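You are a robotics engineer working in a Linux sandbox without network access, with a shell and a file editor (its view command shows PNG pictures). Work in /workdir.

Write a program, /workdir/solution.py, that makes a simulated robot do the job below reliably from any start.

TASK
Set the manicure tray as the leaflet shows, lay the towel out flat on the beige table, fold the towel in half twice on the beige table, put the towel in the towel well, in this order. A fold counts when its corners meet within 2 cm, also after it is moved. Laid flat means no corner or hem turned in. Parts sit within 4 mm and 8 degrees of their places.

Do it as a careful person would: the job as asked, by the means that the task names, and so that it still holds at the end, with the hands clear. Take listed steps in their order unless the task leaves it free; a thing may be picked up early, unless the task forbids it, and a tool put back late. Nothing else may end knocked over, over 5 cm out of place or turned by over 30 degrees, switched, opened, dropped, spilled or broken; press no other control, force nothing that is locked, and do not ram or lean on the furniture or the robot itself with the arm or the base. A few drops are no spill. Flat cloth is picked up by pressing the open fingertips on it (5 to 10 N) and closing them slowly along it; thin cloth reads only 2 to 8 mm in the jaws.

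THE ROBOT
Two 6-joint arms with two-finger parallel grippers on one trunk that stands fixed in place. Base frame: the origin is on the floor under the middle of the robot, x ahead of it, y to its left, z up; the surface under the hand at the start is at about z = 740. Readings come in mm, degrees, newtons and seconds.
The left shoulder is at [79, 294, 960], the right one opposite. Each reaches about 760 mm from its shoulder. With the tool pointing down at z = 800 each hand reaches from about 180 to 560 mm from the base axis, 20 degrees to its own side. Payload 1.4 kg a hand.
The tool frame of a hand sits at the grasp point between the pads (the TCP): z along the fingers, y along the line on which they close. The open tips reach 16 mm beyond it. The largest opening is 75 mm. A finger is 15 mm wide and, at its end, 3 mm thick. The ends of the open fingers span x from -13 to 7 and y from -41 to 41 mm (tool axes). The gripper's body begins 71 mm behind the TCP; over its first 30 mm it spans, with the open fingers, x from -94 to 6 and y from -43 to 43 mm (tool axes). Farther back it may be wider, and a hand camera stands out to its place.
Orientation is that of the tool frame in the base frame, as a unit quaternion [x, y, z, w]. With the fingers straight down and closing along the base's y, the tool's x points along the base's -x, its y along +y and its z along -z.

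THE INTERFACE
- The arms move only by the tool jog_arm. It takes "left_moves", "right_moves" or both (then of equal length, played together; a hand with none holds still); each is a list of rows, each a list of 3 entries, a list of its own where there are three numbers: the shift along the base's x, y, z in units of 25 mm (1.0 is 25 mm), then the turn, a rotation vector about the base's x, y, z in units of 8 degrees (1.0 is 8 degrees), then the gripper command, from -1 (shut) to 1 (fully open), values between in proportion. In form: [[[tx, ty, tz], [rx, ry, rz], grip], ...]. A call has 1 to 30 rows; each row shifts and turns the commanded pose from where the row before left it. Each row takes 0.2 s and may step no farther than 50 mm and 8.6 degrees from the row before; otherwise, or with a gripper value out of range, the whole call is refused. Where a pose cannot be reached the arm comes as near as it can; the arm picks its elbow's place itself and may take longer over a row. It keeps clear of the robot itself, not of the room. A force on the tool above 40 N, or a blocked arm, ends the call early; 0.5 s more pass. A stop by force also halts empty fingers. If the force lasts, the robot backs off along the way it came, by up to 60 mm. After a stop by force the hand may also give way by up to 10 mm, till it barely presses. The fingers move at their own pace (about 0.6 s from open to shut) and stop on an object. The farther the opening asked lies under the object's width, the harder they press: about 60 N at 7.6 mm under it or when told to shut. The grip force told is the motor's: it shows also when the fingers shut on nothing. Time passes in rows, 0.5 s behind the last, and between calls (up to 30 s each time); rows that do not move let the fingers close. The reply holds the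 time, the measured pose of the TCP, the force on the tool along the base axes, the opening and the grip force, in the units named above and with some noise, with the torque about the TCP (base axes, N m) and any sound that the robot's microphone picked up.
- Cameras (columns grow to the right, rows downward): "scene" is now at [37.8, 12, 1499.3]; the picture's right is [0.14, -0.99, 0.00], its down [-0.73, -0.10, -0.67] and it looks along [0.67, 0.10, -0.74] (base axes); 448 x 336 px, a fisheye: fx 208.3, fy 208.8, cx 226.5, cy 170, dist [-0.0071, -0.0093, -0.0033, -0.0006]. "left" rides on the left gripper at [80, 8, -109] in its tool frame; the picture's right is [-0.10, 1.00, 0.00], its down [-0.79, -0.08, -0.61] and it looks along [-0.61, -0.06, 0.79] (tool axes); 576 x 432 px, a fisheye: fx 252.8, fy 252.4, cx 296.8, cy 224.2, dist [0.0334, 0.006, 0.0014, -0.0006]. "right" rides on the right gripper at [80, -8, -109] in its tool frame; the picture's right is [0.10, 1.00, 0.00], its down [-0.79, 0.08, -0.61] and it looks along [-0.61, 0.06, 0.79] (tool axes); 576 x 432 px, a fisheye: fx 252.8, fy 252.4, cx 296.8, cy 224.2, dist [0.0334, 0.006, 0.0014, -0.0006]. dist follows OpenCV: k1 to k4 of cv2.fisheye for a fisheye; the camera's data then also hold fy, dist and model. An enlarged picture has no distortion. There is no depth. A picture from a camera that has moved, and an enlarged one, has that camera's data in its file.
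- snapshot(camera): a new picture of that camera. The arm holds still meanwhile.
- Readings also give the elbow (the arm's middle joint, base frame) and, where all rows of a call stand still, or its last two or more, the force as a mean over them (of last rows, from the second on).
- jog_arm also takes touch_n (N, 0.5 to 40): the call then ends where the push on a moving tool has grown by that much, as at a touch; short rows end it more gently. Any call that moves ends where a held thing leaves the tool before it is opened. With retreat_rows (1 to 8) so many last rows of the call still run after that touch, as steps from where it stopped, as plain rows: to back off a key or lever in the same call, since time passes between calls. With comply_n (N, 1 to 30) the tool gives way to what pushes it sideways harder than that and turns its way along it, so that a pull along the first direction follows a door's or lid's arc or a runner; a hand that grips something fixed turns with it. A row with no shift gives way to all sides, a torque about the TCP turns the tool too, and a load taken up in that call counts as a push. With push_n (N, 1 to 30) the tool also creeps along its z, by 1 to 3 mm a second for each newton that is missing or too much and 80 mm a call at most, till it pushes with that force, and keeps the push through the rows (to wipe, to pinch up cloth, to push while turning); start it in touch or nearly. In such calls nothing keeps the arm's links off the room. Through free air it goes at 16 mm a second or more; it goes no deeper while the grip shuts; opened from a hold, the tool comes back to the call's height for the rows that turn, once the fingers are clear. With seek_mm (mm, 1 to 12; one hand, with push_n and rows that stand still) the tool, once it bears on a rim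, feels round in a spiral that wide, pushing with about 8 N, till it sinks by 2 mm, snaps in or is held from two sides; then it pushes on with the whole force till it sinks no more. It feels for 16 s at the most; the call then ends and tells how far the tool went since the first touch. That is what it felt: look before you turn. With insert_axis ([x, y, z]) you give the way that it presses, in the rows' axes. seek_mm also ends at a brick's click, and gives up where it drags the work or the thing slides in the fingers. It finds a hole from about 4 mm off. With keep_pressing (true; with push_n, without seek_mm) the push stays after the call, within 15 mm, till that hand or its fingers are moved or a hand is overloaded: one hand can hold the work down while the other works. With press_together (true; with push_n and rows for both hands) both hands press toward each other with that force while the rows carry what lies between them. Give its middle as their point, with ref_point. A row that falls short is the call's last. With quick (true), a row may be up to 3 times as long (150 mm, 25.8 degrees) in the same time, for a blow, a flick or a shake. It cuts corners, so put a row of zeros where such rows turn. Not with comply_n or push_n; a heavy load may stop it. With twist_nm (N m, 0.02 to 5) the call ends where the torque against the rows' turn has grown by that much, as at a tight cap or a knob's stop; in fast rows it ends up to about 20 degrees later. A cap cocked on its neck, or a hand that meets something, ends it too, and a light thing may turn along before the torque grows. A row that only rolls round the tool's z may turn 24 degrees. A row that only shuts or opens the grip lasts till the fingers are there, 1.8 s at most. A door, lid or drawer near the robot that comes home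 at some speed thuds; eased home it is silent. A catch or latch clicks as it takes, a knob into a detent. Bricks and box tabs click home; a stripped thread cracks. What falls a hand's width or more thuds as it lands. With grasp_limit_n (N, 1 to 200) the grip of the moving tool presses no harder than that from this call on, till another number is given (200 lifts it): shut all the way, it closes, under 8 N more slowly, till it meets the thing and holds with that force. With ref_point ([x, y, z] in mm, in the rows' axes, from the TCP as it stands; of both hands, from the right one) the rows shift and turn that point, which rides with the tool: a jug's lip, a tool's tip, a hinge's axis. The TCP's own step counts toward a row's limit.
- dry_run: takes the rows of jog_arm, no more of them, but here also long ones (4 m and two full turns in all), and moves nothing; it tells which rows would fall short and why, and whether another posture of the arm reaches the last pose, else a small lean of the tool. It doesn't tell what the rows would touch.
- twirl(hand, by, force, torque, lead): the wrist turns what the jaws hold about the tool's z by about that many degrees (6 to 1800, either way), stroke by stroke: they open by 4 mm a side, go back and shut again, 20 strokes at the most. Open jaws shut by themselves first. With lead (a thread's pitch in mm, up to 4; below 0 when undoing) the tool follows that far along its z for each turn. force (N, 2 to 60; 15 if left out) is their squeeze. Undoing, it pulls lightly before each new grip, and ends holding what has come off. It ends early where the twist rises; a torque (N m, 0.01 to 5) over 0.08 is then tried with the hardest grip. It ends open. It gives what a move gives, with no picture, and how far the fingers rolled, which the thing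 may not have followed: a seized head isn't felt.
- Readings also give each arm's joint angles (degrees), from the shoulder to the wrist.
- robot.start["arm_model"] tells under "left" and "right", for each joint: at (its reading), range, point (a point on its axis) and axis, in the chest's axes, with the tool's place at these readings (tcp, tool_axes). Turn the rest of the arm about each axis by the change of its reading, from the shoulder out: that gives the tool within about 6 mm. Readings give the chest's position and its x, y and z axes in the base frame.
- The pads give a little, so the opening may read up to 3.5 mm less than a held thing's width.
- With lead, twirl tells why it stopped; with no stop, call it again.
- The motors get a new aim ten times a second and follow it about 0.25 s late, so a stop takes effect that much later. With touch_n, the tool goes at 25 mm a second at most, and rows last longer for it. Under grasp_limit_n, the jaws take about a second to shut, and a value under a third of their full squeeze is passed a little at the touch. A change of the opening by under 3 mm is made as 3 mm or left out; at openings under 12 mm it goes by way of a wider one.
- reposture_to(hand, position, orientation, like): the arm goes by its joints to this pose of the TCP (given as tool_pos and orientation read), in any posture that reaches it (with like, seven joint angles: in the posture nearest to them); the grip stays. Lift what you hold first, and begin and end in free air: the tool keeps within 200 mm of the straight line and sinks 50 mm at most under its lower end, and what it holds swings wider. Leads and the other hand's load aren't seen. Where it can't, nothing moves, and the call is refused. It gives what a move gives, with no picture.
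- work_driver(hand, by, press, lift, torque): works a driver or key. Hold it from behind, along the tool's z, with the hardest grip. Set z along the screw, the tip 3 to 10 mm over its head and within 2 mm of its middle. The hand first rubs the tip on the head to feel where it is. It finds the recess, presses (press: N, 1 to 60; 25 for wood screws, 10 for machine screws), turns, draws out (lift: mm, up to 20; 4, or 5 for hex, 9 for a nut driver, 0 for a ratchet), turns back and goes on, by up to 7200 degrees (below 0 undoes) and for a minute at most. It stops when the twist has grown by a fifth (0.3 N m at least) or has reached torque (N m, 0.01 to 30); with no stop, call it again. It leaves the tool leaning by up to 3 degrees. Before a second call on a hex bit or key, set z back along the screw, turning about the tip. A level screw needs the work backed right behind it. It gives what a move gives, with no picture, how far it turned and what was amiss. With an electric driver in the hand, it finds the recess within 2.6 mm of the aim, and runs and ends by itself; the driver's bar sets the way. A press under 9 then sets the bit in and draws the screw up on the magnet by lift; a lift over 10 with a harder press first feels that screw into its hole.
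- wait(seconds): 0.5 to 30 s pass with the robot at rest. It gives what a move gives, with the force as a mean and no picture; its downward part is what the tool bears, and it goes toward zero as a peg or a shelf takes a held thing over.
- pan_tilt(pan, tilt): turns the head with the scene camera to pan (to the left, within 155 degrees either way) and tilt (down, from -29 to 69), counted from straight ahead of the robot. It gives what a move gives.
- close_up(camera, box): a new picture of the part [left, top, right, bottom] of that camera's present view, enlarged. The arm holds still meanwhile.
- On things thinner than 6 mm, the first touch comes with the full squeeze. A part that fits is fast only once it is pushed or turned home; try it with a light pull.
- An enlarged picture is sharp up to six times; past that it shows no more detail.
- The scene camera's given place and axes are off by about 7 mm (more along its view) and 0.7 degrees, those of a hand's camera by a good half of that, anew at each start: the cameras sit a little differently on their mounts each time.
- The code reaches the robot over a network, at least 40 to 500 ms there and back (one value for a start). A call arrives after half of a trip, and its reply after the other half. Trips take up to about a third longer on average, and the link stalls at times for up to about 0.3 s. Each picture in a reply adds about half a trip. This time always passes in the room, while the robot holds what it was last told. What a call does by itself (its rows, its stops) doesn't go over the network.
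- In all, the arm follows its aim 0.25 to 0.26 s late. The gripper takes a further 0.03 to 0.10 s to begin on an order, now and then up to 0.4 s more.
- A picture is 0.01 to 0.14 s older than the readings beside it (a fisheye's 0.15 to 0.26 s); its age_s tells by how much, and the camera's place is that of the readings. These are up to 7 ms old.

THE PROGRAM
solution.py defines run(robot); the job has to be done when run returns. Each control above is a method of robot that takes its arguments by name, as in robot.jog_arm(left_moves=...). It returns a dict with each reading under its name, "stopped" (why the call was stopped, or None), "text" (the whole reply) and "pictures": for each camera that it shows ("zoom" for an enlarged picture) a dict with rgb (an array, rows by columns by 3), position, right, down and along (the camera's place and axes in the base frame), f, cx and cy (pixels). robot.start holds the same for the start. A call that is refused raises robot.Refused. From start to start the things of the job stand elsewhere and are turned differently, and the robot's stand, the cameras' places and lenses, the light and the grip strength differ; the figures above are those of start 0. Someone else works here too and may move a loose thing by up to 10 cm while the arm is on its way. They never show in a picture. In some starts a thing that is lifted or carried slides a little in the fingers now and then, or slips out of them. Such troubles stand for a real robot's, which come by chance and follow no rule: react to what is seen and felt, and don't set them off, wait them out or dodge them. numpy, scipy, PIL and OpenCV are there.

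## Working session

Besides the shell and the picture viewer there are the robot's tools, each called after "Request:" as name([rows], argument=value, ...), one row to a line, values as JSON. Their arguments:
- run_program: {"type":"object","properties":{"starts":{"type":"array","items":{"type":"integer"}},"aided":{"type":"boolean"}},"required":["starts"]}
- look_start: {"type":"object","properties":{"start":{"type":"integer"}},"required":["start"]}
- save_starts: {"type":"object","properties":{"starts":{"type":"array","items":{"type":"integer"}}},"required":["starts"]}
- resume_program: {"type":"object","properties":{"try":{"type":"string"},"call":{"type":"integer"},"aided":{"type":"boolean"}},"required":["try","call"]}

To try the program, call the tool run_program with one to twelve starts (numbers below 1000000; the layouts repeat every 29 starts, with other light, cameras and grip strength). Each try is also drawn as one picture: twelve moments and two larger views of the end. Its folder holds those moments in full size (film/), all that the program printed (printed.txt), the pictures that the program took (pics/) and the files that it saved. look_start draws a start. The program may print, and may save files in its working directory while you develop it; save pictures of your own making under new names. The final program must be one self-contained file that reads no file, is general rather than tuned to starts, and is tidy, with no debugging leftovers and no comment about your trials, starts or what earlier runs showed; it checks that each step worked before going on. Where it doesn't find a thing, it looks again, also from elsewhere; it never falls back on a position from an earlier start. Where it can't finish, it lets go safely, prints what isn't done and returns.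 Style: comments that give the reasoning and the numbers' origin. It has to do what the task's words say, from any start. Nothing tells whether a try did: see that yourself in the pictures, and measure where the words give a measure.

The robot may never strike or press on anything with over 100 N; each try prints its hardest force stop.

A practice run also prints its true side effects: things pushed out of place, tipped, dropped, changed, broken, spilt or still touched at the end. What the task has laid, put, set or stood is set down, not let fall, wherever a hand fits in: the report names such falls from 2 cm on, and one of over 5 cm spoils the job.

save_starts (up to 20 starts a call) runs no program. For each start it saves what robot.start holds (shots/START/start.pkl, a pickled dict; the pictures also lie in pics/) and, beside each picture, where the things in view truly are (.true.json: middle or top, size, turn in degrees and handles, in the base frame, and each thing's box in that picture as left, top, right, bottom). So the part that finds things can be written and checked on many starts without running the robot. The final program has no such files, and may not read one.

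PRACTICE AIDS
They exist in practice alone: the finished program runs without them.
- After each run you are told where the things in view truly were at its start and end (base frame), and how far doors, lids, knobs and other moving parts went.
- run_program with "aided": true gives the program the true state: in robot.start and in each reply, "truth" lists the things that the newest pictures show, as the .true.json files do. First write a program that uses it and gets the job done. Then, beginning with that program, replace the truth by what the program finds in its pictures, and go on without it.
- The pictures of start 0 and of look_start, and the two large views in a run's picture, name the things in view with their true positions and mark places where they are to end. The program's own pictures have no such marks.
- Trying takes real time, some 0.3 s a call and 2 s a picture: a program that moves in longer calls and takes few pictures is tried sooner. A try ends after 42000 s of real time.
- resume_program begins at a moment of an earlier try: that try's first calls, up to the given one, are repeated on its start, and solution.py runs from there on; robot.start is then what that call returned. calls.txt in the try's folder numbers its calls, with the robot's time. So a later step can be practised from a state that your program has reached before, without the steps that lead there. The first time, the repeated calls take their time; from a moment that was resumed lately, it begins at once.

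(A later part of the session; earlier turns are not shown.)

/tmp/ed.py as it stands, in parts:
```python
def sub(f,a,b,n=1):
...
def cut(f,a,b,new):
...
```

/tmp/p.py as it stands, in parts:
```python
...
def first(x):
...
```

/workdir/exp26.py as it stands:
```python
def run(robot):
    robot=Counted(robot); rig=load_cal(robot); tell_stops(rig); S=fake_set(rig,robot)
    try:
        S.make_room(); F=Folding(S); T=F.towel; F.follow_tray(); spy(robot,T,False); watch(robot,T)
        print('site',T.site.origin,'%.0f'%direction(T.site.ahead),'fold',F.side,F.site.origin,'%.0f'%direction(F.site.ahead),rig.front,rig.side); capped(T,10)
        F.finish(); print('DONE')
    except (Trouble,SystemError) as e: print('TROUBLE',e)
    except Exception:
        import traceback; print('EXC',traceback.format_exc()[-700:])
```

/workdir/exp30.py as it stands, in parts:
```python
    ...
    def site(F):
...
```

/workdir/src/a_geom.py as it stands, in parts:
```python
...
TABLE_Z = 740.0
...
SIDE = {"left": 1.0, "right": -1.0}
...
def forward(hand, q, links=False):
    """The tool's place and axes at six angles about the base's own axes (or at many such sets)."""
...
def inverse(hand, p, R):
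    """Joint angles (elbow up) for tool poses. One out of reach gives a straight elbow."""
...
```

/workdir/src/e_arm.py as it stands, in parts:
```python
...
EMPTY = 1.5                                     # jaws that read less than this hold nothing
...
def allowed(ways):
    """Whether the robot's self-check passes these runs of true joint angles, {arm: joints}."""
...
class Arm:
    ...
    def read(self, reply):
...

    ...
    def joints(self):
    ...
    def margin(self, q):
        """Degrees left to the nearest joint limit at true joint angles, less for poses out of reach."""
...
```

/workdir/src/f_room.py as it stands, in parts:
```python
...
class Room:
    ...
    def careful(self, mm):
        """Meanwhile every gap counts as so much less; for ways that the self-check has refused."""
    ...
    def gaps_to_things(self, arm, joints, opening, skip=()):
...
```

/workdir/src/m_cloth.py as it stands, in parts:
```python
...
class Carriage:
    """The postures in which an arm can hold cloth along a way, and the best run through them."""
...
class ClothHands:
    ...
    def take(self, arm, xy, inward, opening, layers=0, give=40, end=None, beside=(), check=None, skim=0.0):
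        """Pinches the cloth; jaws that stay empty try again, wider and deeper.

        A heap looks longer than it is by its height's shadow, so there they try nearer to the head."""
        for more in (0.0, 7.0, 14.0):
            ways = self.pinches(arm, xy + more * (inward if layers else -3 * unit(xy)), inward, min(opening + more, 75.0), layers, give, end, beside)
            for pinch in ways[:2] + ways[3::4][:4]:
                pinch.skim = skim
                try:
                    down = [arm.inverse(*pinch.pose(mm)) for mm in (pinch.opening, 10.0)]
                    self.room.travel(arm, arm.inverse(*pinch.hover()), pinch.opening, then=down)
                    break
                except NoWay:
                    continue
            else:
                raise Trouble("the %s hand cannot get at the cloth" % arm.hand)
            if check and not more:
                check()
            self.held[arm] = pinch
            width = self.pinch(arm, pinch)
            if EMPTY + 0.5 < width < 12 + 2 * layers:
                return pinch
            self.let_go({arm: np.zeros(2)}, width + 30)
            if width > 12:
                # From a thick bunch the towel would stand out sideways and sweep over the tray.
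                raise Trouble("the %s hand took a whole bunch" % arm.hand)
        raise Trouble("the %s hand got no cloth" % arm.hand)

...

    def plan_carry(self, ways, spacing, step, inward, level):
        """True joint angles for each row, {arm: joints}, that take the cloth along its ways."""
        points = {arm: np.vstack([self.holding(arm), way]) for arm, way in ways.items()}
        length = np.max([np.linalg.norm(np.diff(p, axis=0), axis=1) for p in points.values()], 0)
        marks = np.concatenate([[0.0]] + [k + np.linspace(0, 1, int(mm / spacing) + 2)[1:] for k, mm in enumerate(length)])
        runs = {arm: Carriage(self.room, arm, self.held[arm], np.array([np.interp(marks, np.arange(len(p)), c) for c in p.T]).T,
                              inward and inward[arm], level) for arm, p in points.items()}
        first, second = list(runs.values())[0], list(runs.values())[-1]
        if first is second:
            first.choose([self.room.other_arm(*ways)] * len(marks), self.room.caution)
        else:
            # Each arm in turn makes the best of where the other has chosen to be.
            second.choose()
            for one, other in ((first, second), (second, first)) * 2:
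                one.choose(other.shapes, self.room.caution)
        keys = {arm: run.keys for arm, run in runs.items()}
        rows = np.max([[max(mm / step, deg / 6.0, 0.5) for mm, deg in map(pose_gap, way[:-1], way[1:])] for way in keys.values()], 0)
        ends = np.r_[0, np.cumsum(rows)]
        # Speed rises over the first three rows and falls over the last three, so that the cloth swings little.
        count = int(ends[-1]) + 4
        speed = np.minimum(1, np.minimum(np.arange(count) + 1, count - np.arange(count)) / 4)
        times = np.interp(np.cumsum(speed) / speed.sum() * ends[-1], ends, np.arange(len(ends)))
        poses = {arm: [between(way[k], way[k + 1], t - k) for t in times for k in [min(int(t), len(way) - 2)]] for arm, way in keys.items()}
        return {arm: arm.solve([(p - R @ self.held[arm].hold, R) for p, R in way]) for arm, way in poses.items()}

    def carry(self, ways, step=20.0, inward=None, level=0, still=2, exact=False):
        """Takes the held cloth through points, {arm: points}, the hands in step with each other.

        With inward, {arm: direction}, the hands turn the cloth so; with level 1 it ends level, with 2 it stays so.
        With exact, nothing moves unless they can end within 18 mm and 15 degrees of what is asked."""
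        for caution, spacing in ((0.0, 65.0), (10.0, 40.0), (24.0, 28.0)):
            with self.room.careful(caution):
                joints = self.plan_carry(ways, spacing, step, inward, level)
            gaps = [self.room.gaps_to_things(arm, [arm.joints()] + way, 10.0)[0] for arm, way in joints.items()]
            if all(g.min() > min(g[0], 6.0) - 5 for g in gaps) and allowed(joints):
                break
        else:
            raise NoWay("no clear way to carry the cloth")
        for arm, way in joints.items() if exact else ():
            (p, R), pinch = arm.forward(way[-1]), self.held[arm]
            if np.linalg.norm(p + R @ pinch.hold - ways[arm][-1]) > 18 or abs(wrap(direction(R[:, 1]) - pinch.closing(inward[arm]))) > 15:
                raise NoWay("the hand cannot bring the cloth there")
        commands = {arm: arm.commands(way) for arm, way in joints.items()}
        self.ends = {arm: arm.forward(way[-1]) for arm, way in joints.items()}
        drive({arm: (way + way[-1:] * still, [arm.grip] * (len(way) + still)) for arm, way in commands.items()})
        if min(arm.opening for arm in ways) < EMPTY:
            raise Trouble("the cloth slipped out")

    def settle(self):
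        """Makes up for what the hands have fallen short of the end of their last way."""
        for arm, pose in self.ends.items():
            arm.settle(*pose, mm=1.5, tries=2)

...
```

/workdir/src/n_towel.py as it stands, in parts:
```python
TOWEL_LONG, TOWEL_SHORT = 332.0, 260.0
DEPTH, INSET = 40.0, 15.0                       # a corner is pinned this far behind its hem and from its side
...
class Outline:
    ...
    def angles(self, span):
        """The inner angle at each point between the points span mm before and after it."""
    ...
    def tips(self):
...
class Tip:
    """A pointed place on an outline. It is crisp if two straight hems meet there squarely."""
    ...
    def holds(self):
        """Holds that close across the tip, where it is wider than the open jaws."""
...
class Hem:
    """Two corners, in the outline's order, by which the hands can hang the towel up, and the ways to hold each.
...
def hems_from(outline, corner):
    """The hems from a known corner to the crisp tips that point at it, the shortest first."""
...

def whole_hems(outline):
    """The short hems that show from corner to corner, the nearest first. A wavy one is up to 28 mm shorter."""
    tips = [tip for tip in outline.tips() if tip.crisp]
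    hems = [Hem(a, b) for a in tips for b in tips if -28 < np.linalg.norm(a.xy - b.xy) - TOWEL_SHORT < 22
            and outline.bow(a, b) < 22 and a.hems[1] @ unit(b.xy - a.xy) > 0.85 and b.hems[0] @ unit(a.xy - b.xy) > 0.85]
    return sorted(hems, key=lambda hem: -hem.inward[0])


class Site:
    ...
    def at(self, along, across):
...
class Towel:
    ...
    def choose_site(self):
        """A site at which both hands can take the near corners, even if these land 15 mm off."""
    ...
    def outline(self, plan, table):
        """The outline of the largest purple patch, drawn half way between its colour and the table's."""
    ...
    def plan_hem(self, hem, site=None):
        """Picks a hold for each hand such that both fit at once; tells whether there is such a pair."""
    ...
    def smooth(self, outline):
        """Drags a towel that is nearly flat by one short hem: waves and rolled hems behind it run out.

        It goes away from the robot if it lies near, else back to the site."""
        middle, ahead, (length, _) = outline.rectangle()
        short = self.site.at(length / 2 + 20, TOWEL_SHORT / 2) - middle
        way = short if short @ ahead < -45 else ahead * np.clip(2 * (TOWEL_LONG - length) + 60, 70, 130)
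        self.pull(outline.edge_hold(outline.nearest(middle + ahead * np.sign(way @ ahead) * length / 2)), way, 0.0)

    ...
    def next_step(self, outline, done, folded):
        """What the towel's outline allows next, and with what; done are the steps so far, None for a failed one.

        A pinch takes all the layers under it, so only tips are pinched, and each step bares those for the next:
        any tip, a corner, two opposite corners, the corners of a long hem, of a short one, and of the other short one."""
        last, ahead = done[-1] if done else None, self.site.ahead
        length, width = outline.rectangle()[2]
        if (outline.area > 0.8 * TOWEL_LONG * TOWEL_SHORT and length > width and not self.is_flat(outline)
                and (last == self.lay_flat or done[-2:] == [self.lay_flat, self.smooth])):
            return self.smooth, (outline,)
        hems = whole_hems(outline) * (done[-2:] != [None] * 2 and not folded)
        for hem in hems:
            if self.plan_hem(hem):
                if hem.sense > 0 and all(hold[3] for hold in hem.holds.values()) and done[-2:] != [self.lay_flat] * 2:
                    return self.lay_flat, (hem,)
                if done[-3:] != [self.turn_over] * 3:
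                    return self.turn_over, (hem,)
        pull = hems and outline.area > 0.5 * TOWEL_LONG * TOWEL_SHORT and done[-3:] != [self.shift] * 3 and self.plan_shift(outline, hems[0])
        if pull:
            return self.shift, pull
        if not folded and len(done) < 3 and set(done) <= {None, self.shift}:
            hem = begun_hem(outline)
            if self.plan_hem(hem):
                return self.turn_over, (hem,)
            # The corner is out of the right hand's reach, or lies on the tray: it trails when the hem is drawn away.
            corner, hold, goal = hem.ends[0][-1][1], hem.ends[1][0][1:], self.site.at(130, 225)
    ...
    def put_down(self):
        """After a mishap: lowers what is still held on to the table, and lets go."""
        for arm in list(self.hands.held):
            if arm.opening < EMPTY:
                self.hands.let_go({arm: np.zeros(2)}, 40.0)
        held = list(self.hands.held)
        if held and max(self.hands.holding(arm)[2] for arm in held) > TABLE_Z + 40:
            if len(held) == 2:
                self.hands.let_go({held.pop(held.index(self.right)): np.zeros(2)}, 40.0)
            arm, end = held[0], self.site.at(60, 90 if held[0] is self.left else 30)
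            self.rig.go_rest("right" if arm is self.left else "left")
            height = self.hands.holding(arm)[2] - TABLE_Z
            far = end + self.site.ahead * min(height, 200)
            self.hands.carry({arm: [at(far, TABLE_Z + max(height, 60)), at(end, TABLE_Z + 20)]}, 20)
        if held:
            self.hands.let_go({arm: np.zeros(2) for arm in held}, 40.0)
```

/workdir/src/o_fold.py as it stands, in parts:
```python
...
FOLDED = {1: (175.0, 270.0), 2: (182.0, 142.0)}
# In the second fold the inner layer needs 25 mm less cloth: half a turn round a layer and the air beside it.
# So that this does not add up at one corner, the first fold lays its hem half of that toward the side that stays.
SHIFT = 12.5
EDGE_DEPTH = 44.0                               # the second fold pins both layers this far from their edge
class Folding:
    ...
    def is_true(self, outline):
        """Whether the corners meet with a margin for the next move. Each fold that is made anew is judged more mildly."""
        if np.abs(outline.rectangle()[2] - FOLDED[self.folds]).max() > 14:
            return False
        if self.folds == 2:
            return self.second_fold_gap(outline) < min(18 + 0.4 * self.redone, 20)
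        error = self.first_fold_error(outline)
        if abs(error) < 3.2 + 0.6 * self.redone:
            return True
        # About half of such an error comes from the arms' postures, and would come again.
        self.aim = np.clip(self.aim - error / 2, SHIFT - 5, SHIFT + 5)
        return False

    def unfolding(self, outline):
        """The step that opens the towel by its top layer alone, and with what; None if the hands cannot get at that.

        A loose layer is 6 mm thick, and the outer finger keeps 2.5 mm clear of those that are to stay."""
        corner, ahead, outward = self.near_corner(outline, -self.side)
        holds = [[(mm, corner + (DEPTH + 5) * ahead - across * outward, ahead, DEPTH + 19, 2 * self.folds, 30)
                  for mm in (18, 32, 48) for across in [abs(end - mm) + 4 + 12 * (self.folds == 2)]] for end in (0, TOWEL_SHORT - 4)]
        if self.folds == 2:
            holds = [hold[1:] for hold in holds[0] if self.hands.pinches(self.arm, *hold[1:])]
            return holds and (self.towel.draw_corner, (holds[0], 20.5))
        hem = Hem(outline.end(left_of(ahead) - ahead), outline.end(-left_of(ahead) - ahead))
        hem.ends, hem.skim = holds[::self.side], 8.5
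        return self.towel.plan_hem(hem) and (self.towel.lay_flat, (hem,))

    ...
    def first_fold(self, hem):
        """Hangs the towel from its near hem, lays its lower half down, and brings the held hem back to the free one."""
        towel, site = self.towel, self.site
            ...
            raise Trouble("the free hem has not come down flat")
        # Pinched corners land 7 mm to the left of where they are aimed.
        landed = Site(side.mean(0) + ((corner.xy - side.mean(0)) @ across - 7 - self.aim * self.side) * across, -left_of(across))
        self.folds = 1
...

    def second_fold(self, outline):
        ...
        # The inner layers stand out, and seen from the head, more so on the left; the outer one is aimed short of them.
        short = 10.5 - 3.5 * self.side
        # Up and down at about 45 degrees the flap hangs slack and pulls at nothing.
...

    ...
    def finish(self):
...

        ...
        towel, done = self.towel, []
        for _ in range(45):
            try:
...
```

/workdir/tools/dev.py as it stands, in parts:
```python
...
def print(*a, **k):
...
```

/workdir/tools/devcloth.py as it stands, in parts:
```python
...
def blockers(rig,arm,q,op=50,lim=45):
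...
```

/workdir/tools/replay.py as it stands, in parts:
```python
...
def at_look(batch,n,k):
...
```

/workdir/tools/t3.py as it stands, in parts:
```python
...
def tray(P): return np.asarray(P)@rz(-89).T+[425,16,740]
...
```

```bash
cd /workdir && python tools/build.py exp26.py && cat > /tmp/t50.py <<'E'
exec(open('/workdir/tools/replay.py').read())
m,rig,o,c=at_look('068',5,1); T=Towel(rig); T.site=T.choose_site(); T.still_there=lambda:None
print(T.site.origin,rig.side)
step,a=T.next_step(o,[T.turn_over],False); print(step.__name__)
H=T.hands; pc=H.plan_carry
def f(*x):
    j=pc(*x)
    for arm,w in j.items():
        g=rig.room.gaps_to_things(arm,[arm.joints()]+w,10.)[0]; k=g.argmin(); print(arm.hand,g.round().astype(int).tolist(),blockers(rig,arm,([arm.joints()]+w)[k],10,15))
        if g.min()<3: print(np.round(w).astype(int).tolist())
    return j
H.plan_carry=f
step(*a)
E
python /tmp/t50.py 2>&1 | tail -30 | cut -c1-900
```

```text
UNDEFINED load_cal in run
UNDEFINED tell_stops in run
UNDEFINED fake_set in run
UNDEFINED spy in run
UNDEFINED watch in run
UNDEFINED capped in run
[270. 104.] 419.0
lay_flat
right [-12, -10, -8, -5, -1, 3, 7] {'tray': (-12, 126)}
[[50, 55, -2, -79, 17, 31], [50, 53, -2, -77, 16, 32], [51, 52, -3, -74, 15, 33], [51, 50, -4, -71, 14, 35], [51, 49, -5, -69, 14, 36], [52, 48, -5, -68, 13, 36]]
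left [9, 10, 11, 13, 15, 16, 17] {'wall': (9, 223)}
right [21, 25, 33, 46, 65, 77, 77, 78, 79, 80, 81, 82, 84, 85, 85, 86, 87, 85, 84, 82, 80, 78, 76, 76, 75, 75, 75, 75, 75] {}
left [8, 4, -5, -5, 16, 28, 27, 30, 31, 28, 26, 29, 31, 38, 40, 39, 38, 38, 39, 40, 40, 41, 41, 41, 42, 42, 42, 42, 42] {'sill': (-5, 223)}
[[-9, 27, 28, -53, 21, -87], [-8, 28, 24, -47, 21, -88], [-8, 30, 18, -39, 21, -88], [-8, 33, 9, -28, 21, -90], [-8, 35, 3, -20, 21, -90], [-9, 32, 3, -20, 22, -90], [-9, 29, 2, -20, 23, -90], [-9, 26, 2, -20, 24, -89], [-9, 23, 2, -21, 25, -89], [-10, 20, 2, -22, 27, -89], [-10, 18, -1, -21, 28, -87], [-10, 18, -5, -18, 29, -86], [-11, 18, -9, -16, 31, -85], [-11, 18, -13, -14, 31, -81], [-10, 19, -17, -13, 31, -77], [-10, 19, -21, -12, 31, -73], [-10, 20, -22, -15, 32, -72], [-10, 21, -21, -22, 33, -73], [-10, 21, -20, -29, 34, -74], [-9, 23, -19, -36, 34, -76], [-9, 25, -18, -43, 35, -77], [-9, 27, -18, -51, 35, -78], [-9, 28, -18, -56, 36, -79], [-8, 30, -18, -60, 36, -80], [-8, 32, -19, -65, 36, -81], [-8, 33, -20, -68, 36, -82], [-8, 35, -20, -70, 36, -82], [-8, 35, -20, -71, 36, -82]]
right [18, 20, 25, 33, 44, 56, 67, 67, 68, 68, 69, 69, 71, 72, 74, 75, 75, 76, 76, 77, 77, 77, 77, 76, 75, 73, 72, 70, 68, 67, 66, 65, 65, 65, 65] {}
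left [5, 2, -4, -7, 8, 23, 24, 24, 24, 25, 25, 29, 32, 28, 24, 24, 26, 28, 29, 33, 39, 40, 40, 41, 42, 41, 40, 40, 39, 38, 38, 37, 37, 37, 37] {'sill': (-4, 223)}
[[-9, 27, 28, -54, 21, -87], [-9, 29, 25, -49, 21, -87], [-8, 31, 19, -41, 21, -88], [-8, 34, 12, -32, 21, -90], [-8, 37, 6, -24, 21, -90], [-8, 36, 4, -22, 21, -91], [-8, 36, 1, -19, 21, -91], [-8, 35, 0, -18, 21, -91], [-9, 32, 2, -19, 22, -90], [-9, 29, 3, -21, 23, -90], [-9, 27, 3, -21, 24, -88], [-10, 27, 0, -19, 27, -82], [-11, 26, -2, -18, 29, -77], [-10, 24, -3, -18, 28, -75], [-10, 22, -4, -19, 27, -72], [-10, 19, -2, -22, 28, -71], [-10, 15, 0, -26, 30, -70], [-11, 11, 3, -31, 32, -70], [-11, 8, 5, -36, 34, -71], [-12, 5, 8, -40, 36, -71], [-12, 4, 9, -43, 37, -71], [-12, 3, 10, -45, 37, -72], [-13, 1, 11, -48, 38, -72], [-13, 0, 12, -51, 39, -73], [-12, 4, 9, -52, 39, -74], [-11, 8, 4, -53, 38, -75], [-10, 13, -1, -54, 37, -76], [-10, 18, -6, -54, 36, -77], [-9, 23, -13, -53, 36, -78], [-9, 28, -20, -51, 35, -79], [-8, 34, -29, -49, 35, -79], [-8, 39, -37, -46, 35, -80], [-8, 
right [13, 14, 16, 18, 22, 26, 30, 37, 49, 54, 56, 56, 56, 57, 57, 56, 55, 54, 53, 53, 53, 54, 55, 56, 57, 57, 58, 58, 59, 60, 60, 61, 60, 58, 56, 54, 53, 52, 51, 51, 51, 51] {}
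left [0, -2, -5, -10, -9, -1, 10, 18, 19, 20, 20, 21, 24, 27, 34, 41, 35, 30, 25, 23, 22, 22, 23, 24, 25, 26, 28, 30, 32, 34, 35, 37, 36, 36, 35, 34, 34, 33, 33, 32, 32, 32] {'sill': (-2, 224), 'arm': 0}
[[-9, 27, 30, -55, 21, -86], [-10, 28, 29, -54, 23, -84], [-11, 29, 27, -53, 26, -82], [-12, 31, 25, -50, 29, -79], [-14, 33, 23, -47, 33, -76], [-15, 35, 20, -44, 36, -72], [-16, 36, 18, -41, 38, -71], [-16, 34, 20, -42, 39, -73], [-16, 32, 20, -41, 40, -76], [-16, 30, 17, -37, 40, -76], [-16, 29, 16, -35, 40, -76], [-16, 29, 15, -34, 40, -77], [-16, 28, 13, -32, 40, -77], [-15, 28, 11, -30, 40, -77], [-15, 27, 9, -27, 40, -77], [-15, 27, 7, -25, 40, -77], [-15, 27, 6, -23, 40, -78], [-15, 27, 4, -21, 41, -78], [-15, 27, 2, -20, 41, -78], [-15, 27, 0, -18, 41, -78], [-15, 24, 0, -19, 41, -79], [-15, 20, 3, -24, 41, -81], [-13, 18, 0, -22, 36, -83], [-11, 17, -5, -19, 31, -84], [-11, 16, -5, -21, 31, -80], [-11, 15, -5, -22, 31, -75], [-10, 14, -5, -23, 31, -71], [-11, 11, -2, -29, 33, -71], [-12, 7, 3, -35, 35, -71], [-12, 4, 7, -42, 37, -72], [-13, 1, 11, -49, 39, -73], [-12, 3, 9, -52
Traceback (most recent call last):
  File "/tmp/t50.py", line 13, in <module>
    step(*a)
    ~~~~^^^^
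  File "/workdir/src/n_towel.py", line 293, in lay_flat
    self.lay_down(hem, HANG)
    ~~~~~~~~~~~~~^^^^^^^^^^^
  File "/workdir/src/n_towel.py", line 286, in lay_down
    self.carry_hem(hem, [(far / 2, HANG + 55), (far, hang + 40)], 24, still=4)
    ~~~~~~~~~~~~~~^^^^^^^^^^^^^^^^^^^^^^^^^^^^^^^^^^^^^^^^^^^^^^^^^^^^^^^^^^^^
  File "/workdir/src/n_towel.py", line 281, in carry_hem
    self.hands.carry(ways, step, {arm: hem.sense * site.ahead for arm in ways}, level, still)
    ~~~~~~~~~~~~~~~~^^^^^^^^^^^^^^^^^^^^^^^^^^^^^^^^^^^^^^^^^^^^^^^^^^^^^^^^^^^^^^^^^^^^^^^^^
  File "/workdir/src/m_cloth.py", line 231, in carry
    raise NoWay("no clear way to carry the cloth")
x.NoWay: no clear way to carry the cloth
```

```bash
cd /workdir && for s in 2 5 21 9; do grep -B4 -A3 '^first_fold' runs/068_start$s/log.txt | cut -c1-250; grep -B2 -A2 '^second_fold' runs/068_start$s/log.txt | cut -c1-250; grep ^site runs/068_start$s/log.txt; echo; done
```

```text
lay_flat call 396 t 978 [[573, 115, 743], [576, 372, 748], [243, 377, 743], [239, 129, 751]] open 1.0 top 751.0 sides [257 333 248 333] area 861 rect [339. 261.]
 pinch left [289.7 364.1] L 1 op 54.0 cost 18 yaw -269 tilt 30 -> 3.9
 pinch right [284.5 141.2] L 1 op 54.0 cost 20 yaw 80 tilt 30 -> 5.5
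  let ['r miss [2, 1, -2] slant 6 yaw 3', 'l miss [1, -2, -2] slant 10 yaw -0'] [[358, 152], [360, 381]] [[320, 129, 745], [314, 385, 743], [355, 395, 776], [355, 145, 784]]
first_fold call 437 t 1073 [[319, 128, 743], [314, 384, 743], [322, 397, 749], [301, 145, 752]] open 0.52 top 759.0 sides [255  15 252  26] area 455 rect [177. 277.]
   GAPS [256. 268.  25.  14. 240. 252.] [[0, 0], [-18, 255], [-11, 268], [-19, 16]] [743 743 749 752]
  judge fold 1 0.6 aim 12.5 True
 pinch left [380.8 172.3] L 2 op 58.0 cost 1 yaw -1 tilt 0 -> 7.8
 pinch left [380.8 172.3] L 2 op 58.0 cost 1 yaw -1 tilt 0 -> 7.8
  let ['l miss [0, -1, 0] slant 0 yaw -0'] [[386, 341]] [[342, 325, 788], [313, 381, 743], [321, 393, 749], [315, 359, 815]]
second_fold call 455 t 1108 [[335, 390, 765], [313, 380, 743], [319, 393, 747], [316, 398, 755]] open 0.27 top 779.0 sides [32 13 10 23] area 239 rect [184. 142.]
   GAPS [24. 16. 21. 13. 18.  7.] [[21, 11], [0, 0], [5, 13], [1, 18]] [765 743 747 755]
  judge fold 2 20.5 aim 12.5 False
site [250. 112.] 0 fold -1 [310. 128.] 0 184.0 435.0

lay_flat call 377 t 778 [[278, 368, 743], [263, 116, 743], [597, 92, 746], [610, 349, 749]] open 1.0 top 749.0 sides [252 334 257 332] area 868 rect [341. 260.]
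 pinch left [319.3 351.2] L 1 op 54.0 cost 12 yaw 88 tilt 30 -> 4.0
 pinch right [306.1 127.1] L 1 op 54.0 cost 16 yaw 83 tilt 30 -> 4.4
  let ['r miss [3, 0, 0] slant 1 yaw 1', 'l miss [2, -3, -4] slant 1 yaw -0'] [[425, 98], [521, 306]] [[525, 320, 773], [419, 89, 780], [379, 124, 743], [509, 346, 743]]
first_fold call 418 t 856 [[493, 335, 747], [384, 107, 750], [378, 124, 743], [508, 346, 743]] open 0.53 top 762.0 sides [252  19 257  19] area 453 rect [174. 278.]
   GAPS [253. 240.  19.  18. 269. 257.] [[-1, 240], [13, -12], [0, 0], [6, 257]] [747 750 743 743]
  judge fold 1 0.4 aim 12.5 True
 pinch left [544.8 276.4] L 2 op 58.0 cost 2 yaw -30 tilt 10 -> 6.8
 pinch left [544.8 276.4] L 2 op 58.0 cost 2 yaw -30 tilt 10 -> 6.8
  let ['l miss [-1, 1, -1] slant 0 yaw 0'] [[460, 127]] [[396, 154, 808], [388, 117, 750], [382, 135, 743], [444, 177, 775]]
second_fold call 437 t 892 [[376, 117, 759], [384, 119, 746], [382, 135, 743], [386, 116, 762]] open 0.28 top 786.0 sides [15 16 27 10] area 243 rect [187. 143.]
   GAPS [ 8. 19. 10. 16.  4. 20.] [[4, -18], [10, -13], [0, 0], [13, -14]] [759 746 743 762]
  judge fold 2 14.1 aim 12.5 True
site [270. 104.] 0 fold 1 [360. 120.] -20 202.0 419.0

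lay_flat call 106 t 205 [[257, 482, 745], [225, 232, 743], [550, 191, 743], [588, 442, 743]] open 1.0 top 751.0 sides [251 327 253 333] area 863 rect [340. 262.]
 pinch left [297.3 463.8] L 1 op 54.0 cost 16 yaw 83 tilt 30 -> 5.7
 pinch right [268.7 240.2] L 1 op 54.0 cost 24 yaw 78 tilt 38 -> 6.1
  let ['r miss [5, -1, 4] slant 1 yaw 0', 'l miss [-2, -4, -4] slant 1 yaw -0'] [[377, 222], [412, 446]] [[410, 462, 773], [376, 210, 775], [338, 233, 743], [383, 484, 745]]
first_fold call 145 t 294 [[370, 463, 747], [345, 212, 750], [337, 232, 743], [382, 483, 745]] open 0.53 top 762.0 sides [251  22 254  23] area 451 rect [173. 279.]
   GAPS [252. 233.  23.  22. 273. 255.] [[-1, 233], [11, -18], [0, 0], [8, 255]] [747 750 743 745]
  judge fold 1 3.3 aim 12.5 False
 pinch left [416.8 449.5] L 2 op 59.0 cost 16 yaw 82 tilt 30 -> 8.0
site [240. 224.] -5 fold 1 [310. 224.] -5 196.0 534.0

lay_flat call 105 t 223 [[277, 408, 745], [264, 157, 743], [588, 129, 744], [611, 386, 747]] open 1.0 top 748.0 sides [252 325 257 335] area 860 rect [339. 262.]
 pinch left [320.5 392. ] L 1 op 54.0 cost 14 yaw 86 tilt 30 -> 3.9
 pinch right [306.8 167.4] L 1 op 54.0 cost 12 yaw 82 tilt 30 -> 4.3
  let ['r miss [4, 3, 4] slant 1 yaw 0', 'l miss [-4, -2, -3] slant 10 yaw -1'] [[352, 171], [336, 400]] [[329, 416, 778], [351, 160, 778], [314, 147, 743], [293, 404, 743]]
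first_fold call 145 t 311 [[294, 411, 754], [313, 159, 749], [313, 147, 743], [293, 403, 743]] open 0.52 top 760.0 sides [253  13 257  13] area 448 rect [173. 275.]
   GAPS [253. 265.   8.  12. 245. 257.] [[5, 265], [0, 12], [0, 0], [4, 257]] [754 749 743 743]
  judge fold 1 -2.0 aim 12.5 True
 pinch left [379.6 197.9] L 2 op 58.0 cost 0 yaw 5 tilt 0 -> 8.6
 pinch left [379.6 197.9] L 2 op 58.0 cost 0 yaw 5 tilt 0 -> 8.6
  let ['l miss [1, -3, 0] slant 11 yaw 0'] [[365, 365]] [[292, 404, 754], [303, 357, 817], [309, 329, 784], [291, 396, 743]]
second_fold call 165 t 354 [[290, 403, 749], [293, 416, 759], [293, 402, 765], [290, 395, 743]] open 0.27 top 774.0 sides [16 15 23 10] area 245 rect [185. 144.]
   GAPS [13.  3.  8. 14. 21.  7.] [[0, 8], [3, 21], [2, 7], [0, 0]] [749 759 765 743]
  judge fold 2 18.2 aim 12.5 False
site [280. 144.] 0 fold -1 [290. 152.] 0 258.0 466.0
```

```bash
cd /workdir && rm -rf /tmp/src_068 && cp -r src /tmp/src_068 && cat /tmp/ed.py && python - <<'E'
import sys; sys.path.insert(0,'/tmp')
from ed import *
f='src/n_towel.py'
sub(f,'''def whole_hems(outline):''','''def part_hems(outline):
    """The short hems that face the robot from a crisp corner, the longest first.

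    Where one bends off before its other corner, or that is hard to get at, up to 120 mm of it may hang loose."""
    hems, bends = [], outline.angles(15) < 148
    for corner in [tip for tip in outline.tips() if tip.crisp]:
        hems += [hem for hem in hems_from(outline, corner) if hem.length < TOWEL_SHORT - 28]
        for way in (1, -1):
            run = (corner.index + way * np.arange(TOWEL_SHORT + 15, dtype=int)) % len(bends)
            shows = 40 + bends[run[40:]].argmax()
            hem = Hem(*(corner, Tip(outline, run[shows]))[::way])
            spans = [mm for mm in (shows - 15, shows - 45, shows - 75) if 140 <= mm <= TOWEL_SHORT - INSET]
            hem.ends[int(hem.sense != way)] = [(TOWEL_SHORT - mm, outline.points[run[mm]] + DEPTH * hem.inward, hem.inward, DEPTH + 14, 1, 30)
                                               for mm in spans]
            hems += [hem] * bool(spans)
    return sorted((hem for hem in hems if hem.inward[0] > 0.7), key=lambda hem: -hem.length)


def whole_hems(outline):''')
sub(f,'''        pull = hems and outline.area''','''        # Only after these steps, and in the heap as it is found, is the near hem known to be a short one.
        hung = [step for step in done if step not in (None, self.shift, self.smooth)]
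        if (hung[-1:] in ([], [self.turn_over], [self.lay_flat]) and hung[-3:] != [self.turn_over] * 3 and done[-2:] != [None] * 2
                and outline.area > 0.5 * TOWEL_LONG * TOWEL_SHORT):
            for hem in part_hems(outline):
                if self.plan_hem(hem):
                    return self.turn_over, (hem,)
        pull = hems and outline.area''')
E
python tools/build.py exp26.py >/dev/null; cat > /tmp/t51.py <<'E'
exec(open('/workdir/tools/replay.py').read())
for b,s,k,last in [('059',100,1,'turn_over'),('059',100,5,'turn_over'),('059',93,10,'turn_over'),('061',28,1,'turn_over'),('061',28,5,'turn_over'),('061',6,5,'turn_over'),('068',2,1,'turn_over'),('068',21,7,'shift'),('068',21,6,'shift'),('068',21,9,'shift'),('068',5,4,'turn_over'),('068',5,10,'turn_over'),('068',7,2,'shift'),('059',102,1,'turn_over'),('061',6,1,'turn_over')]:
    try: m,rig,o,c=at_look(b,s,k)
    except Exception as e: print(b,s,k,e); continue
    T=Towel(rig); T.site=T.choose_site(); t0=time.process_time()
    step,a=T.next_step(o,[getattr(T,last)],False); print(b,s,k,step.__name__,[round(h.length) for h in part_hems(o)],'%.1fs'%(time.process_time()-t0),end=' ')
    if isinstance(a[0],Hem): print([(x.hand[0],h[0].round().tolist(),h[3],round(a[0].across[x])) for x,h in a[0].holds.items()],c[:,:2].round().astype(int).tolist())
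    else: print()
E
python /tmp/t51.py 2>&1 | tail -30 | cut -c1-300
```

```text
def sub(f,a,b,n=1):
    s=open(f).read(); assert a in s,(f,a[:60]); open(f,'w').write(s.replace(a,b) if n==0 else s.replace(a,b,n))
def cut(f,a,b,new):
    s=open(f).read(); i=s.index(a); j=s.index(b,i) if b else len(s); open(f,'w').write(s[:i]+new+s[j:])
059 100 1 turn_over [204, 204, 195, 194] 0.6s [('r', [492.0, 81.0], 1, 15), ('l', [407.0, 222.0], 1, 249)] [[365, 220], [433, 79], [581, 54], [615, 294]]
059 100 5 turn_over [248] 0.5s [('r', [417.0, 77.0], 1, 22), ('l', [386.0, 289.0], 1, 249)] [[650, 63], [662, 310], [347, 303], [390, 71]]
059 93 10 turn_over [220] 0.4s [('r', [381.0, 188.0], 1, 53), ('l', [350.0, 375.0], 1, 249)] [[554, 165], [570, 398], [310, 384], [379, 150]]
061 28 1 turn_over [205, 205, 197, 196] 0.8s [('r', [388.0, 135.0], 1, 15), ('l', [348.0, 315.0], 1, 249)] [[302, 328], [346, 126], [563, 118], [561, 358]]
061 28 5 turn_over [182] 1.0s [('r', [379.0, 184.0], 1, 91), ('l', [364.0, 336.0], 1, 249)] [[589, 110], [589, 357], [318, 345], [392, 195]]
061 6 5 turn_over [170, 169] 1.6s [('r', [338.0, 239.0], 1, 104), ('l', [318.0, 371.0], 0, 242)] [[502, 392], [464, 206], [312, 287], [294, 392]]
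068 2 1 turn_over [239] 2.7s [('r', [480.0, 92.0], 1, 29), ('l', [413.0, 289.0], 1, 249)] [[365, 294], [440, 68], [535, 110], [537, 349]]
068 21 7 turn_over [246] 0.5s [('r', [405.0, 246.0], 1, 15), ('l', [456.0, 453.0], 1, 239)] [[424, 484], [361, 237], [693, 206], [721, 448]]
068 21 6 turn_over [245] 0.6s [('r', [343.0, 246.0], 1, 15), ('l', [388.0, 453.0], 1, 238)] [[354, 483], [300, 235], [636, 214], [653, 458]]
068 21 9 turn_over [245] 0.8s [('r', [279.0, 299.0], 1, 15), ('l', [362.0, 494.0], 1, 238)] [[334, 530], [234, 298], [561, 217], [627, 455]]
068 5 4 draw_corner [] 1.4s 
068 5 10 turn_over [238] 1.8s [('r', [374.0, 119.0], 1, 34), ('l', [366.0, 327.0], 1, 249)] [[570, 347], [581, 110], [337, 94], [323, 342]]
068 7 2 turn_over [243] 0.3s [('r', [374.0, 248.0], 1, 25), ('l', [390.0, 449.0], 1, 249)] [[604, 347], [519, 242], [365, 225], [354, 474]]
059 102 1 draw_corner [] 2.2s 
061 6 1 turn_over [237] 0.4s [('r', [410.0, 244.0], 1, 15), ('l', [506.0, 400.0], 1, 227)] [[505, 383], [367, 245], [510, 166], [532, 402]]
```

```bash
cd /workdir && python - <<'E'
import sys; sys.path.insert(0,'/tmp')
from ed import *
f='src/m_cloth.py'
sub(f,'''            if EMPTY + 0.5 < width < 12 + 2 * layers:
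                return pinch
''','''            # One layer reads up to 7.5 mm.
            if EMPTY + 0.5 < width < (7.7 if skim and more < 14 else 12 + 2 * layers):
                return pinch
            skim += 2.5 * np.sign(skim * (width - 5))
''')
sub(f,'''    def plan_carry(self, ways, spacing, step, inward, level):
        """True joint angles for each row, {arm: joints}, that take the cloth along its ways."""''','''    def plan_carry(self, ways, spacing, aside, step, inward, level):
        """True joint angles for each row, {arm: joints}, that take the cloth along its ways.

        On the way each hand keeps aside mm more to the middle, away from the wall or the tray."""''')
sub(f,'''        runs = {arm: Carriage(self.room, arm, self.held[arm], np.array([np.interp(marks, np.arange(len(p)), c) for c in p.T]).T,
                              inward and inward[arm], level) for arm, p in points.items()}
''','''        runs = {}
        for arm, corners in points.items():
            way = np.array([np.interp(marks, np.arange(len(corners)), c) for c in corners.T]).T
            way[1:-1, 1] -= SIDE[arm.hand] * aside
            runs[arm] = Carriage(self.room, arm, self.held[arm], way, inward and inward[arm], level)
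''')
sub(f,'''        for caution, spacing in ((0.0, 65.0), (10.0, 40.0), (24.0, 28.0)):
            with self.room.careful(caution):
                joints = self.plan_carry(ways, spacing, step, inward, level)''','''        for caution, spacing, aside in ((0.0, 65.0, 0.0), (10.0, 40.0, 0.0), (0.0, 34.0, 22.0), (24.0, 28.0, 0.0), (12.0, 24.0, 36.0)):
            with self.room.careful(caution):
                joints = self.plan_carry(ways, spacing, aside, step, inward, level)''')
f='src/n_towel.py'
sub(f,"for arm in held) > TABLE_Z + 40:","for arm in held) > TABLE_Z + 80:")
sub(f,"self.site.at(length / 2 + 20, TOWEL_SHORT / 2)","self.site.at(length / 2 + 35, TOWEL_SHORT / 2)")
sub(f,"A pinch takes all the layers under it, so only tips","A pinch on a heap takes all the layers under it, so only tips")
sub(f,"so only tips are pinched, and each step bares those for the next:\n        any tip,","so only tips are pinched, and each step bares those\n        for the next: any tip,")
f='src/o_fold.py'
sub(f,"needs 25 mm less cloth","needs 22 mm less cloth")
sub(f,"SHIFT = 12.5","SHIFT = 11.0")
sub(f,'''        if abs(error) < 3.2 + 0.6 * self.redone:''','''        if abs(error + 0.5) < 5 + 0.6 * self.redone:''')
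sub(f,"# Pinched corners land 7 mm","# Pinched corners land 6 mm")
sub(f,"@ across - 7 - self.aim","@ across - 6 - self.aim")
sub(f,"short = 10.5 - 3.5 * self.side","short = 15 - 2 * self.side")
sub(f,"(holds[0], 20.5))","(holds[0], 24.0))")
sub(f,"holds[::self.side], 8.5","holds[::self.side], 9.5")
sub(f,"and the outer finger keeps 2.5 mm clear of those that are to stay.","and the outer finger keeps some mm clear of those that are to stay.")
sub(f,"for _ in range(45):","for _ in range(80):")
E
grep -n "^SIDE" src/*.py; python tools/build.py exp26.py >/dev/null; sed -i 's/        if g.min()<3.*//' /tmp/t50.py; python /tmp/t50.py 2>&1 | tail -8 | cut -c1-300; sed -i 's/CAP=30/CAP=26/' exp30.py; ./bf.sh
```

```text
src/a_geom.py:79:SIDE = {"left": 1.0, "right": -1.0}
right [21, 23, 26, 31, 37, 44, 50, 57, 69, 71, 78, 79, 79, 79, 79, 78, 77, 70, 74, 77, 77, 78, 79, 79, 80, 81, 82, 82, 83, 82, 81, 79, 78, 77, 76, 75, 75, 75, 75, 75] {}
left [8, 7, 3, -1, -4, 2, 11, 20, 34, 47, 47, 47, 49, 53, 59, 60, 56, 51, 48, 46, 45, 45, 47, 49, 50, 52, 57, 61, 62, 62, 61, 61, 60, 60, 60, 59, 57, 49, 44, 42] {'sill': (-4, 223), 'arm': -5}
right [13, 14, 16, 18, 22, 26, 30, 37, 49, 54, 56, 56, 56, 57, 57, 56, 55, 54, 53, 53, 53, 54, 55, 56, 57, 57, 58, 58, 59, 60, 60, 61, 60, 58, 56, 54, 53, 52, 51, 51, 51, 51] {}
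left [0, -2, -5, -10, -9, -1, 10, 18, 19, 20, 20, 21, 24, 27, 34, 41, 35, 30, 25, 23, 22, 22, 23, 24, 25, 26, 28, 30, 32, 34, 35, 37, 36, 36, 35, 34, 34, 33, 33, 32, 32, 32] {'sill': (-2, 224), 'arm': 0}
right [17, 20, 25, 33, 44, 47, 42, 38, 43, 55, 65, 66, 66, 66, 66, 66, 67, 67, 66, 65, 64, 58, 64, 64, 65, 65, 65, 66, 66, 67, 67, 68, 69, 70, 68, 67, 65, 64, 63, 63, 63, 63, 63, 63, 63, 63] {}
left [4, 3, 0, -3, 9, 28, 36, 38, 39, 41, 42, 44, 45, 46, 43, 39, 37, 42, 49, 53, 56, 56, 54, 49, 42, 35, 29, 30, 30, 31, 31, 31, 31, 30, 30, 30, 30, 30, 29, 29, 29, 31, 33, 35, 37, 38] {'sill': (1, 223), 'arm': 1}
right [75, 75, 75, 75, 75, 75, 75, 75, 75, 75, 76, 76, 76, 77, 77, 78, 78, 78, 78, 78, 78, 78, 78, 78, 78, 78, 66, 54, 42, 30, 26, 23, 22, 21, 21, 21] {}
left [46, 46, 45, 44, 43, 42, 42, 41, 41, 41, 40, 40, 39, 39, 38, 37, 36, 35, 34, 33, 36, 29, 23, 14, 10, 16, 22, 22, 22, 23, 16, 13, 19, 25, 19, 15] {'sill': (10, 223)}
```

```bash
cd /workdir && sed -n 60,100p src/e_arm.py; grep -n "def solve" -A18 src/e_arm.py; grep -n "def commands" -A14 src/e_arm.py; grep -n "def margin" -A6 src/e_arm.py
```

```text
    pitch = r[1] + r[2] + r[3]
    lever = np.array([r[0], math.sin(r[1]), math.cos(r[1] + r[2]), math.sin(pitch), math.sin(r[4]) * math.cos(pitch),
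                      math.sin(pitch) * math.sin(r[5]) + math.cos(pitch) * math.cos(r[5]) * math.sin(r[4])])
    return q + fix[:6] + fix[6:12] * lean + fix[12:18] * lever


def footing(hand, fix):
    """Turn and shift that take the arm's own frame to the frame of the table."""
    foot, R = np.array([60.0, 300.0 * SIDE[hand], 900.0]), rx(fix[21]) @ ry(fix[22])
    return R, foot + fix[18:21] - R @ foot


def drive(plans, **options):
    """Plays commanded joint angles and grips, {arm: (commands, grips)}, for one arm or both."""
    arms = list(plans)
    todo = [{arm: (forward(arm.hand, plans[arm][0][k]), float(plans[arm][1][k])) for arm in arms}
            for k in range(len(plans[arms[0]][0]))]
    while todo:
        steps, last = [], {arm: (arm.command, arm.grip) for arm in arms}
        for step in todo:
            # A row may be 50 mm and 8.6 degrees long at the most.
            n = int(max(max(mm / 48.0, deg / 8.3) for mm, deg in (pose_gap(last[arm][0], step[arm][0]) for arm in arms))) + 1
            steps += [{arm: (between(last[arm][0], step[arm][0], (i + 1) / n), step[arm][1]) for arm in arms} for i in range(n)]
            last = step
        count = math.ceil(len(steps) / math.ceil(len(steps) / 30))
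        moves = {arm.hand + "_moves": jog_rows(arm.command, [step[arm] for step in steps[:count]]) for arm in arms}
        reply = arms[0].robot.jog_arm(**moves, **options)
        for arm in arms:
            arm.command, arm.grip = steps[count - 1][arm]
            arm.read(reply)
        why = reply.get("stopped") or next((text for name, text in reply.items() if "out of reach" in name), None)
        if why:
            for arm in (arms[0], arms[0].other):
                arm.resume(reply)
            # Cloth that settles in the jaws ends a call just as a thing that falls out does.
            if "left the tool" not in why or min(arm.opening for arm in arms) < EMPTY:
                raise Trouble("the arm stopped: %s" % why)
            count = int(re.search(r"row (\d+)", why).group(1))
        todo = steps[count:]


209:    def solve(self, poses):
210-        joints = self.inverse(*map(np.array, zip(*poses)))
211-        if self.margin(joints).min() < -2:
212-            raise NoWay("a pose on the way is out of reach")
213-        return list(joints)
214-
215-    def through(self, poses, step=25.0, turn=6.0, opening=None, still=1, **options):
216-        """Straight lines from where the tool is through true poses; step is mm a row."""
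217-        self.play(self.solve(line([self.pose()] + list(poses), step, turn)), opening, still, **options)
218-
219-    def curve(self, corners, step=35.0, start=None):
220-        """Joint angles on straight lines in joint space, easing in and out."""
221-        joints, last = [], self.joints() if start is None else start
222-        for q in corners:
223-            mm, deg = pose_gap(forward(self.hand, last), forward(self.hand, q))
224-            n = int(1.3 * max(mm / step, deg / 7.0, np.abs(q - last).max() / 8.0)) + 1
225-            joints += [last + (q - last) * (k - 0.08 * math.sin(2 * math.pi * k)) for k in np.arange(1, n + 1) / n]
226-            last = q
227-        return joints
194:    def commands(self, joints, start=None):
195-        """Commands that lead each joint through true angles by most of its friction lag."""
196-        out, last = [], self.joints() if start is None else start
197-        for q in joints:
198-            moving = np.abs(q - last) > 0.04
199-            self.lead, last = np.where(moving, 0.85 * np.sign(q - last), self.lead), np.where(moving, q, last)
200-            trail, sag = friction(q)
201-            out.append(np.clip(self.to_reading(q, self.lead) + sag + self.lead * trail, JOINT_LOW + [1, 1, 20, 1, 1, 1], JOINT_HIGH - 1))
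202-        return out
203-
204-    def play(self, joints, opening=None, still=1, **options):
205-        commands = self.commands(joints)
206-        commands += commands[-1:] * still
207-        drive({self: (commands, [self.grip if opening is None else grip_for(opening)] * len(commands))}, **options)
208-
190:    def margin(self, q):
191-        """Degrees left to the nearest joint limit at true joint angles, less for poses out of reach."""
192-        return joint_margin(q - self.fix[:6])
193-
194-    def commands(self, joints, start=None):
195-        """Commands that lead each joint through true angles by most of its friction lag."""
196-        out, last = [], self.joints() if start is None else start
```

```bash
cd /workdir && python - <<'E'
import sys; sys.path.insert(0,'/tmp')
from ed import *
f='src/m_cloth.py'
old=open('/tmp/src_068/m_cloth.py').read()
cut(f,"    def plan_carry(","    def settle(",old[old.index("    def plan_carry("):old.index("    def settle(")])
sub(f,'''    def carry(self, ways,''','''    def cleared(self, arm, joints):
        """The way, bent round what it would graze between its planned points; None if 40 mm do not suffice."""
        need = min(self.room.gaps_to_things(arm, [arm.joints()], 10.0)[0][0], 6.0) - 5

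        def lacks(way):
            return np.maximum(need - self.room.gaps_to_things(arm, way, 10.0)[0], 0) + 100 * (arm.margin(way) < -2)

        joints = np.array(joints)
        for _ in range(5):
            if not lacks(joints).any():
                return list(joints)
            (p, R), bump = arm.forward(joints), np.exp(-((np.arange(len(joints)) - lacks(joints).argmax()) / 3.0) ** 2)
            joints = min((arm.inverse(p + np.outer(bump, d), R) for d in 10 * np.vstack([np.eye(3), -np.eye(3)])), key=lambda way: lacks(way).sum())
        return None

    def carry(self, ways,''')
sub(f,'''            gaps = [self.room.gaps_to_things(arm, [arm.joints()] + way, 10.0)[0] for arm, way in joints.items()]
            if all(g.min() > min(g[0], 6.0) - 5 for g in gaps) and allowed(joints):''','''            joints = {arm: self.cleared(arm, way) for arm, way in joints.items()}
            if all(joints.values()) and allowed(joints):''')
E
python tools/build.py exp26.py >/dev/null; python /tmp/t50.py 2>&1 | tail -8 | cut -c1-300; ./bf.sh
```

```text
[270. 104.] 419.0
lay_flat
right [-12, -10, -8, -5, -1, 3, 7] {'tray': (-12, 126)}
left [9, 10, 11, 13, 15, 16, 17] {'wall': (9, 223)}
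right [21, 25, 33, 46, 65, 77, 77, 78, 79, 80, 81, 82, 84, 85, 85, 86, 87, 85, 84, 82, 80, 78, 76, 76, 75, 75, 75, 75, 75] {}
left [8, 4, -5, -5, 16, 28, 27, 30, 31, 28, 26, 29, 31, 38, 40, 39, 38, 38, 39, 40, 40, 41, 41, 41, 42, 42, 42, 42, 42] {'sill': (-5, 223)}
right [75, 75, 75, 75, 75, 75, 75, 75, 75, 75, 76, 76, 76, 77, 77, 78, 78, 78, 78, 78, 78, 78, 78, 78, 78, 78, 66, 54, 42, 30, 26, 23, 21, 21, 21, 21] {}
left [39, 39, 40, 40, 41, 42, 42, 41, 41, 41, 40, 40, 39, 39, 38, 37, 36, 35, 34, 33, 36, 29, 22, 14, 10, 16, 22, 22, 22, 23, 16, 13, 19, 25, 19, 15] {'sill': (10, 223)}
```

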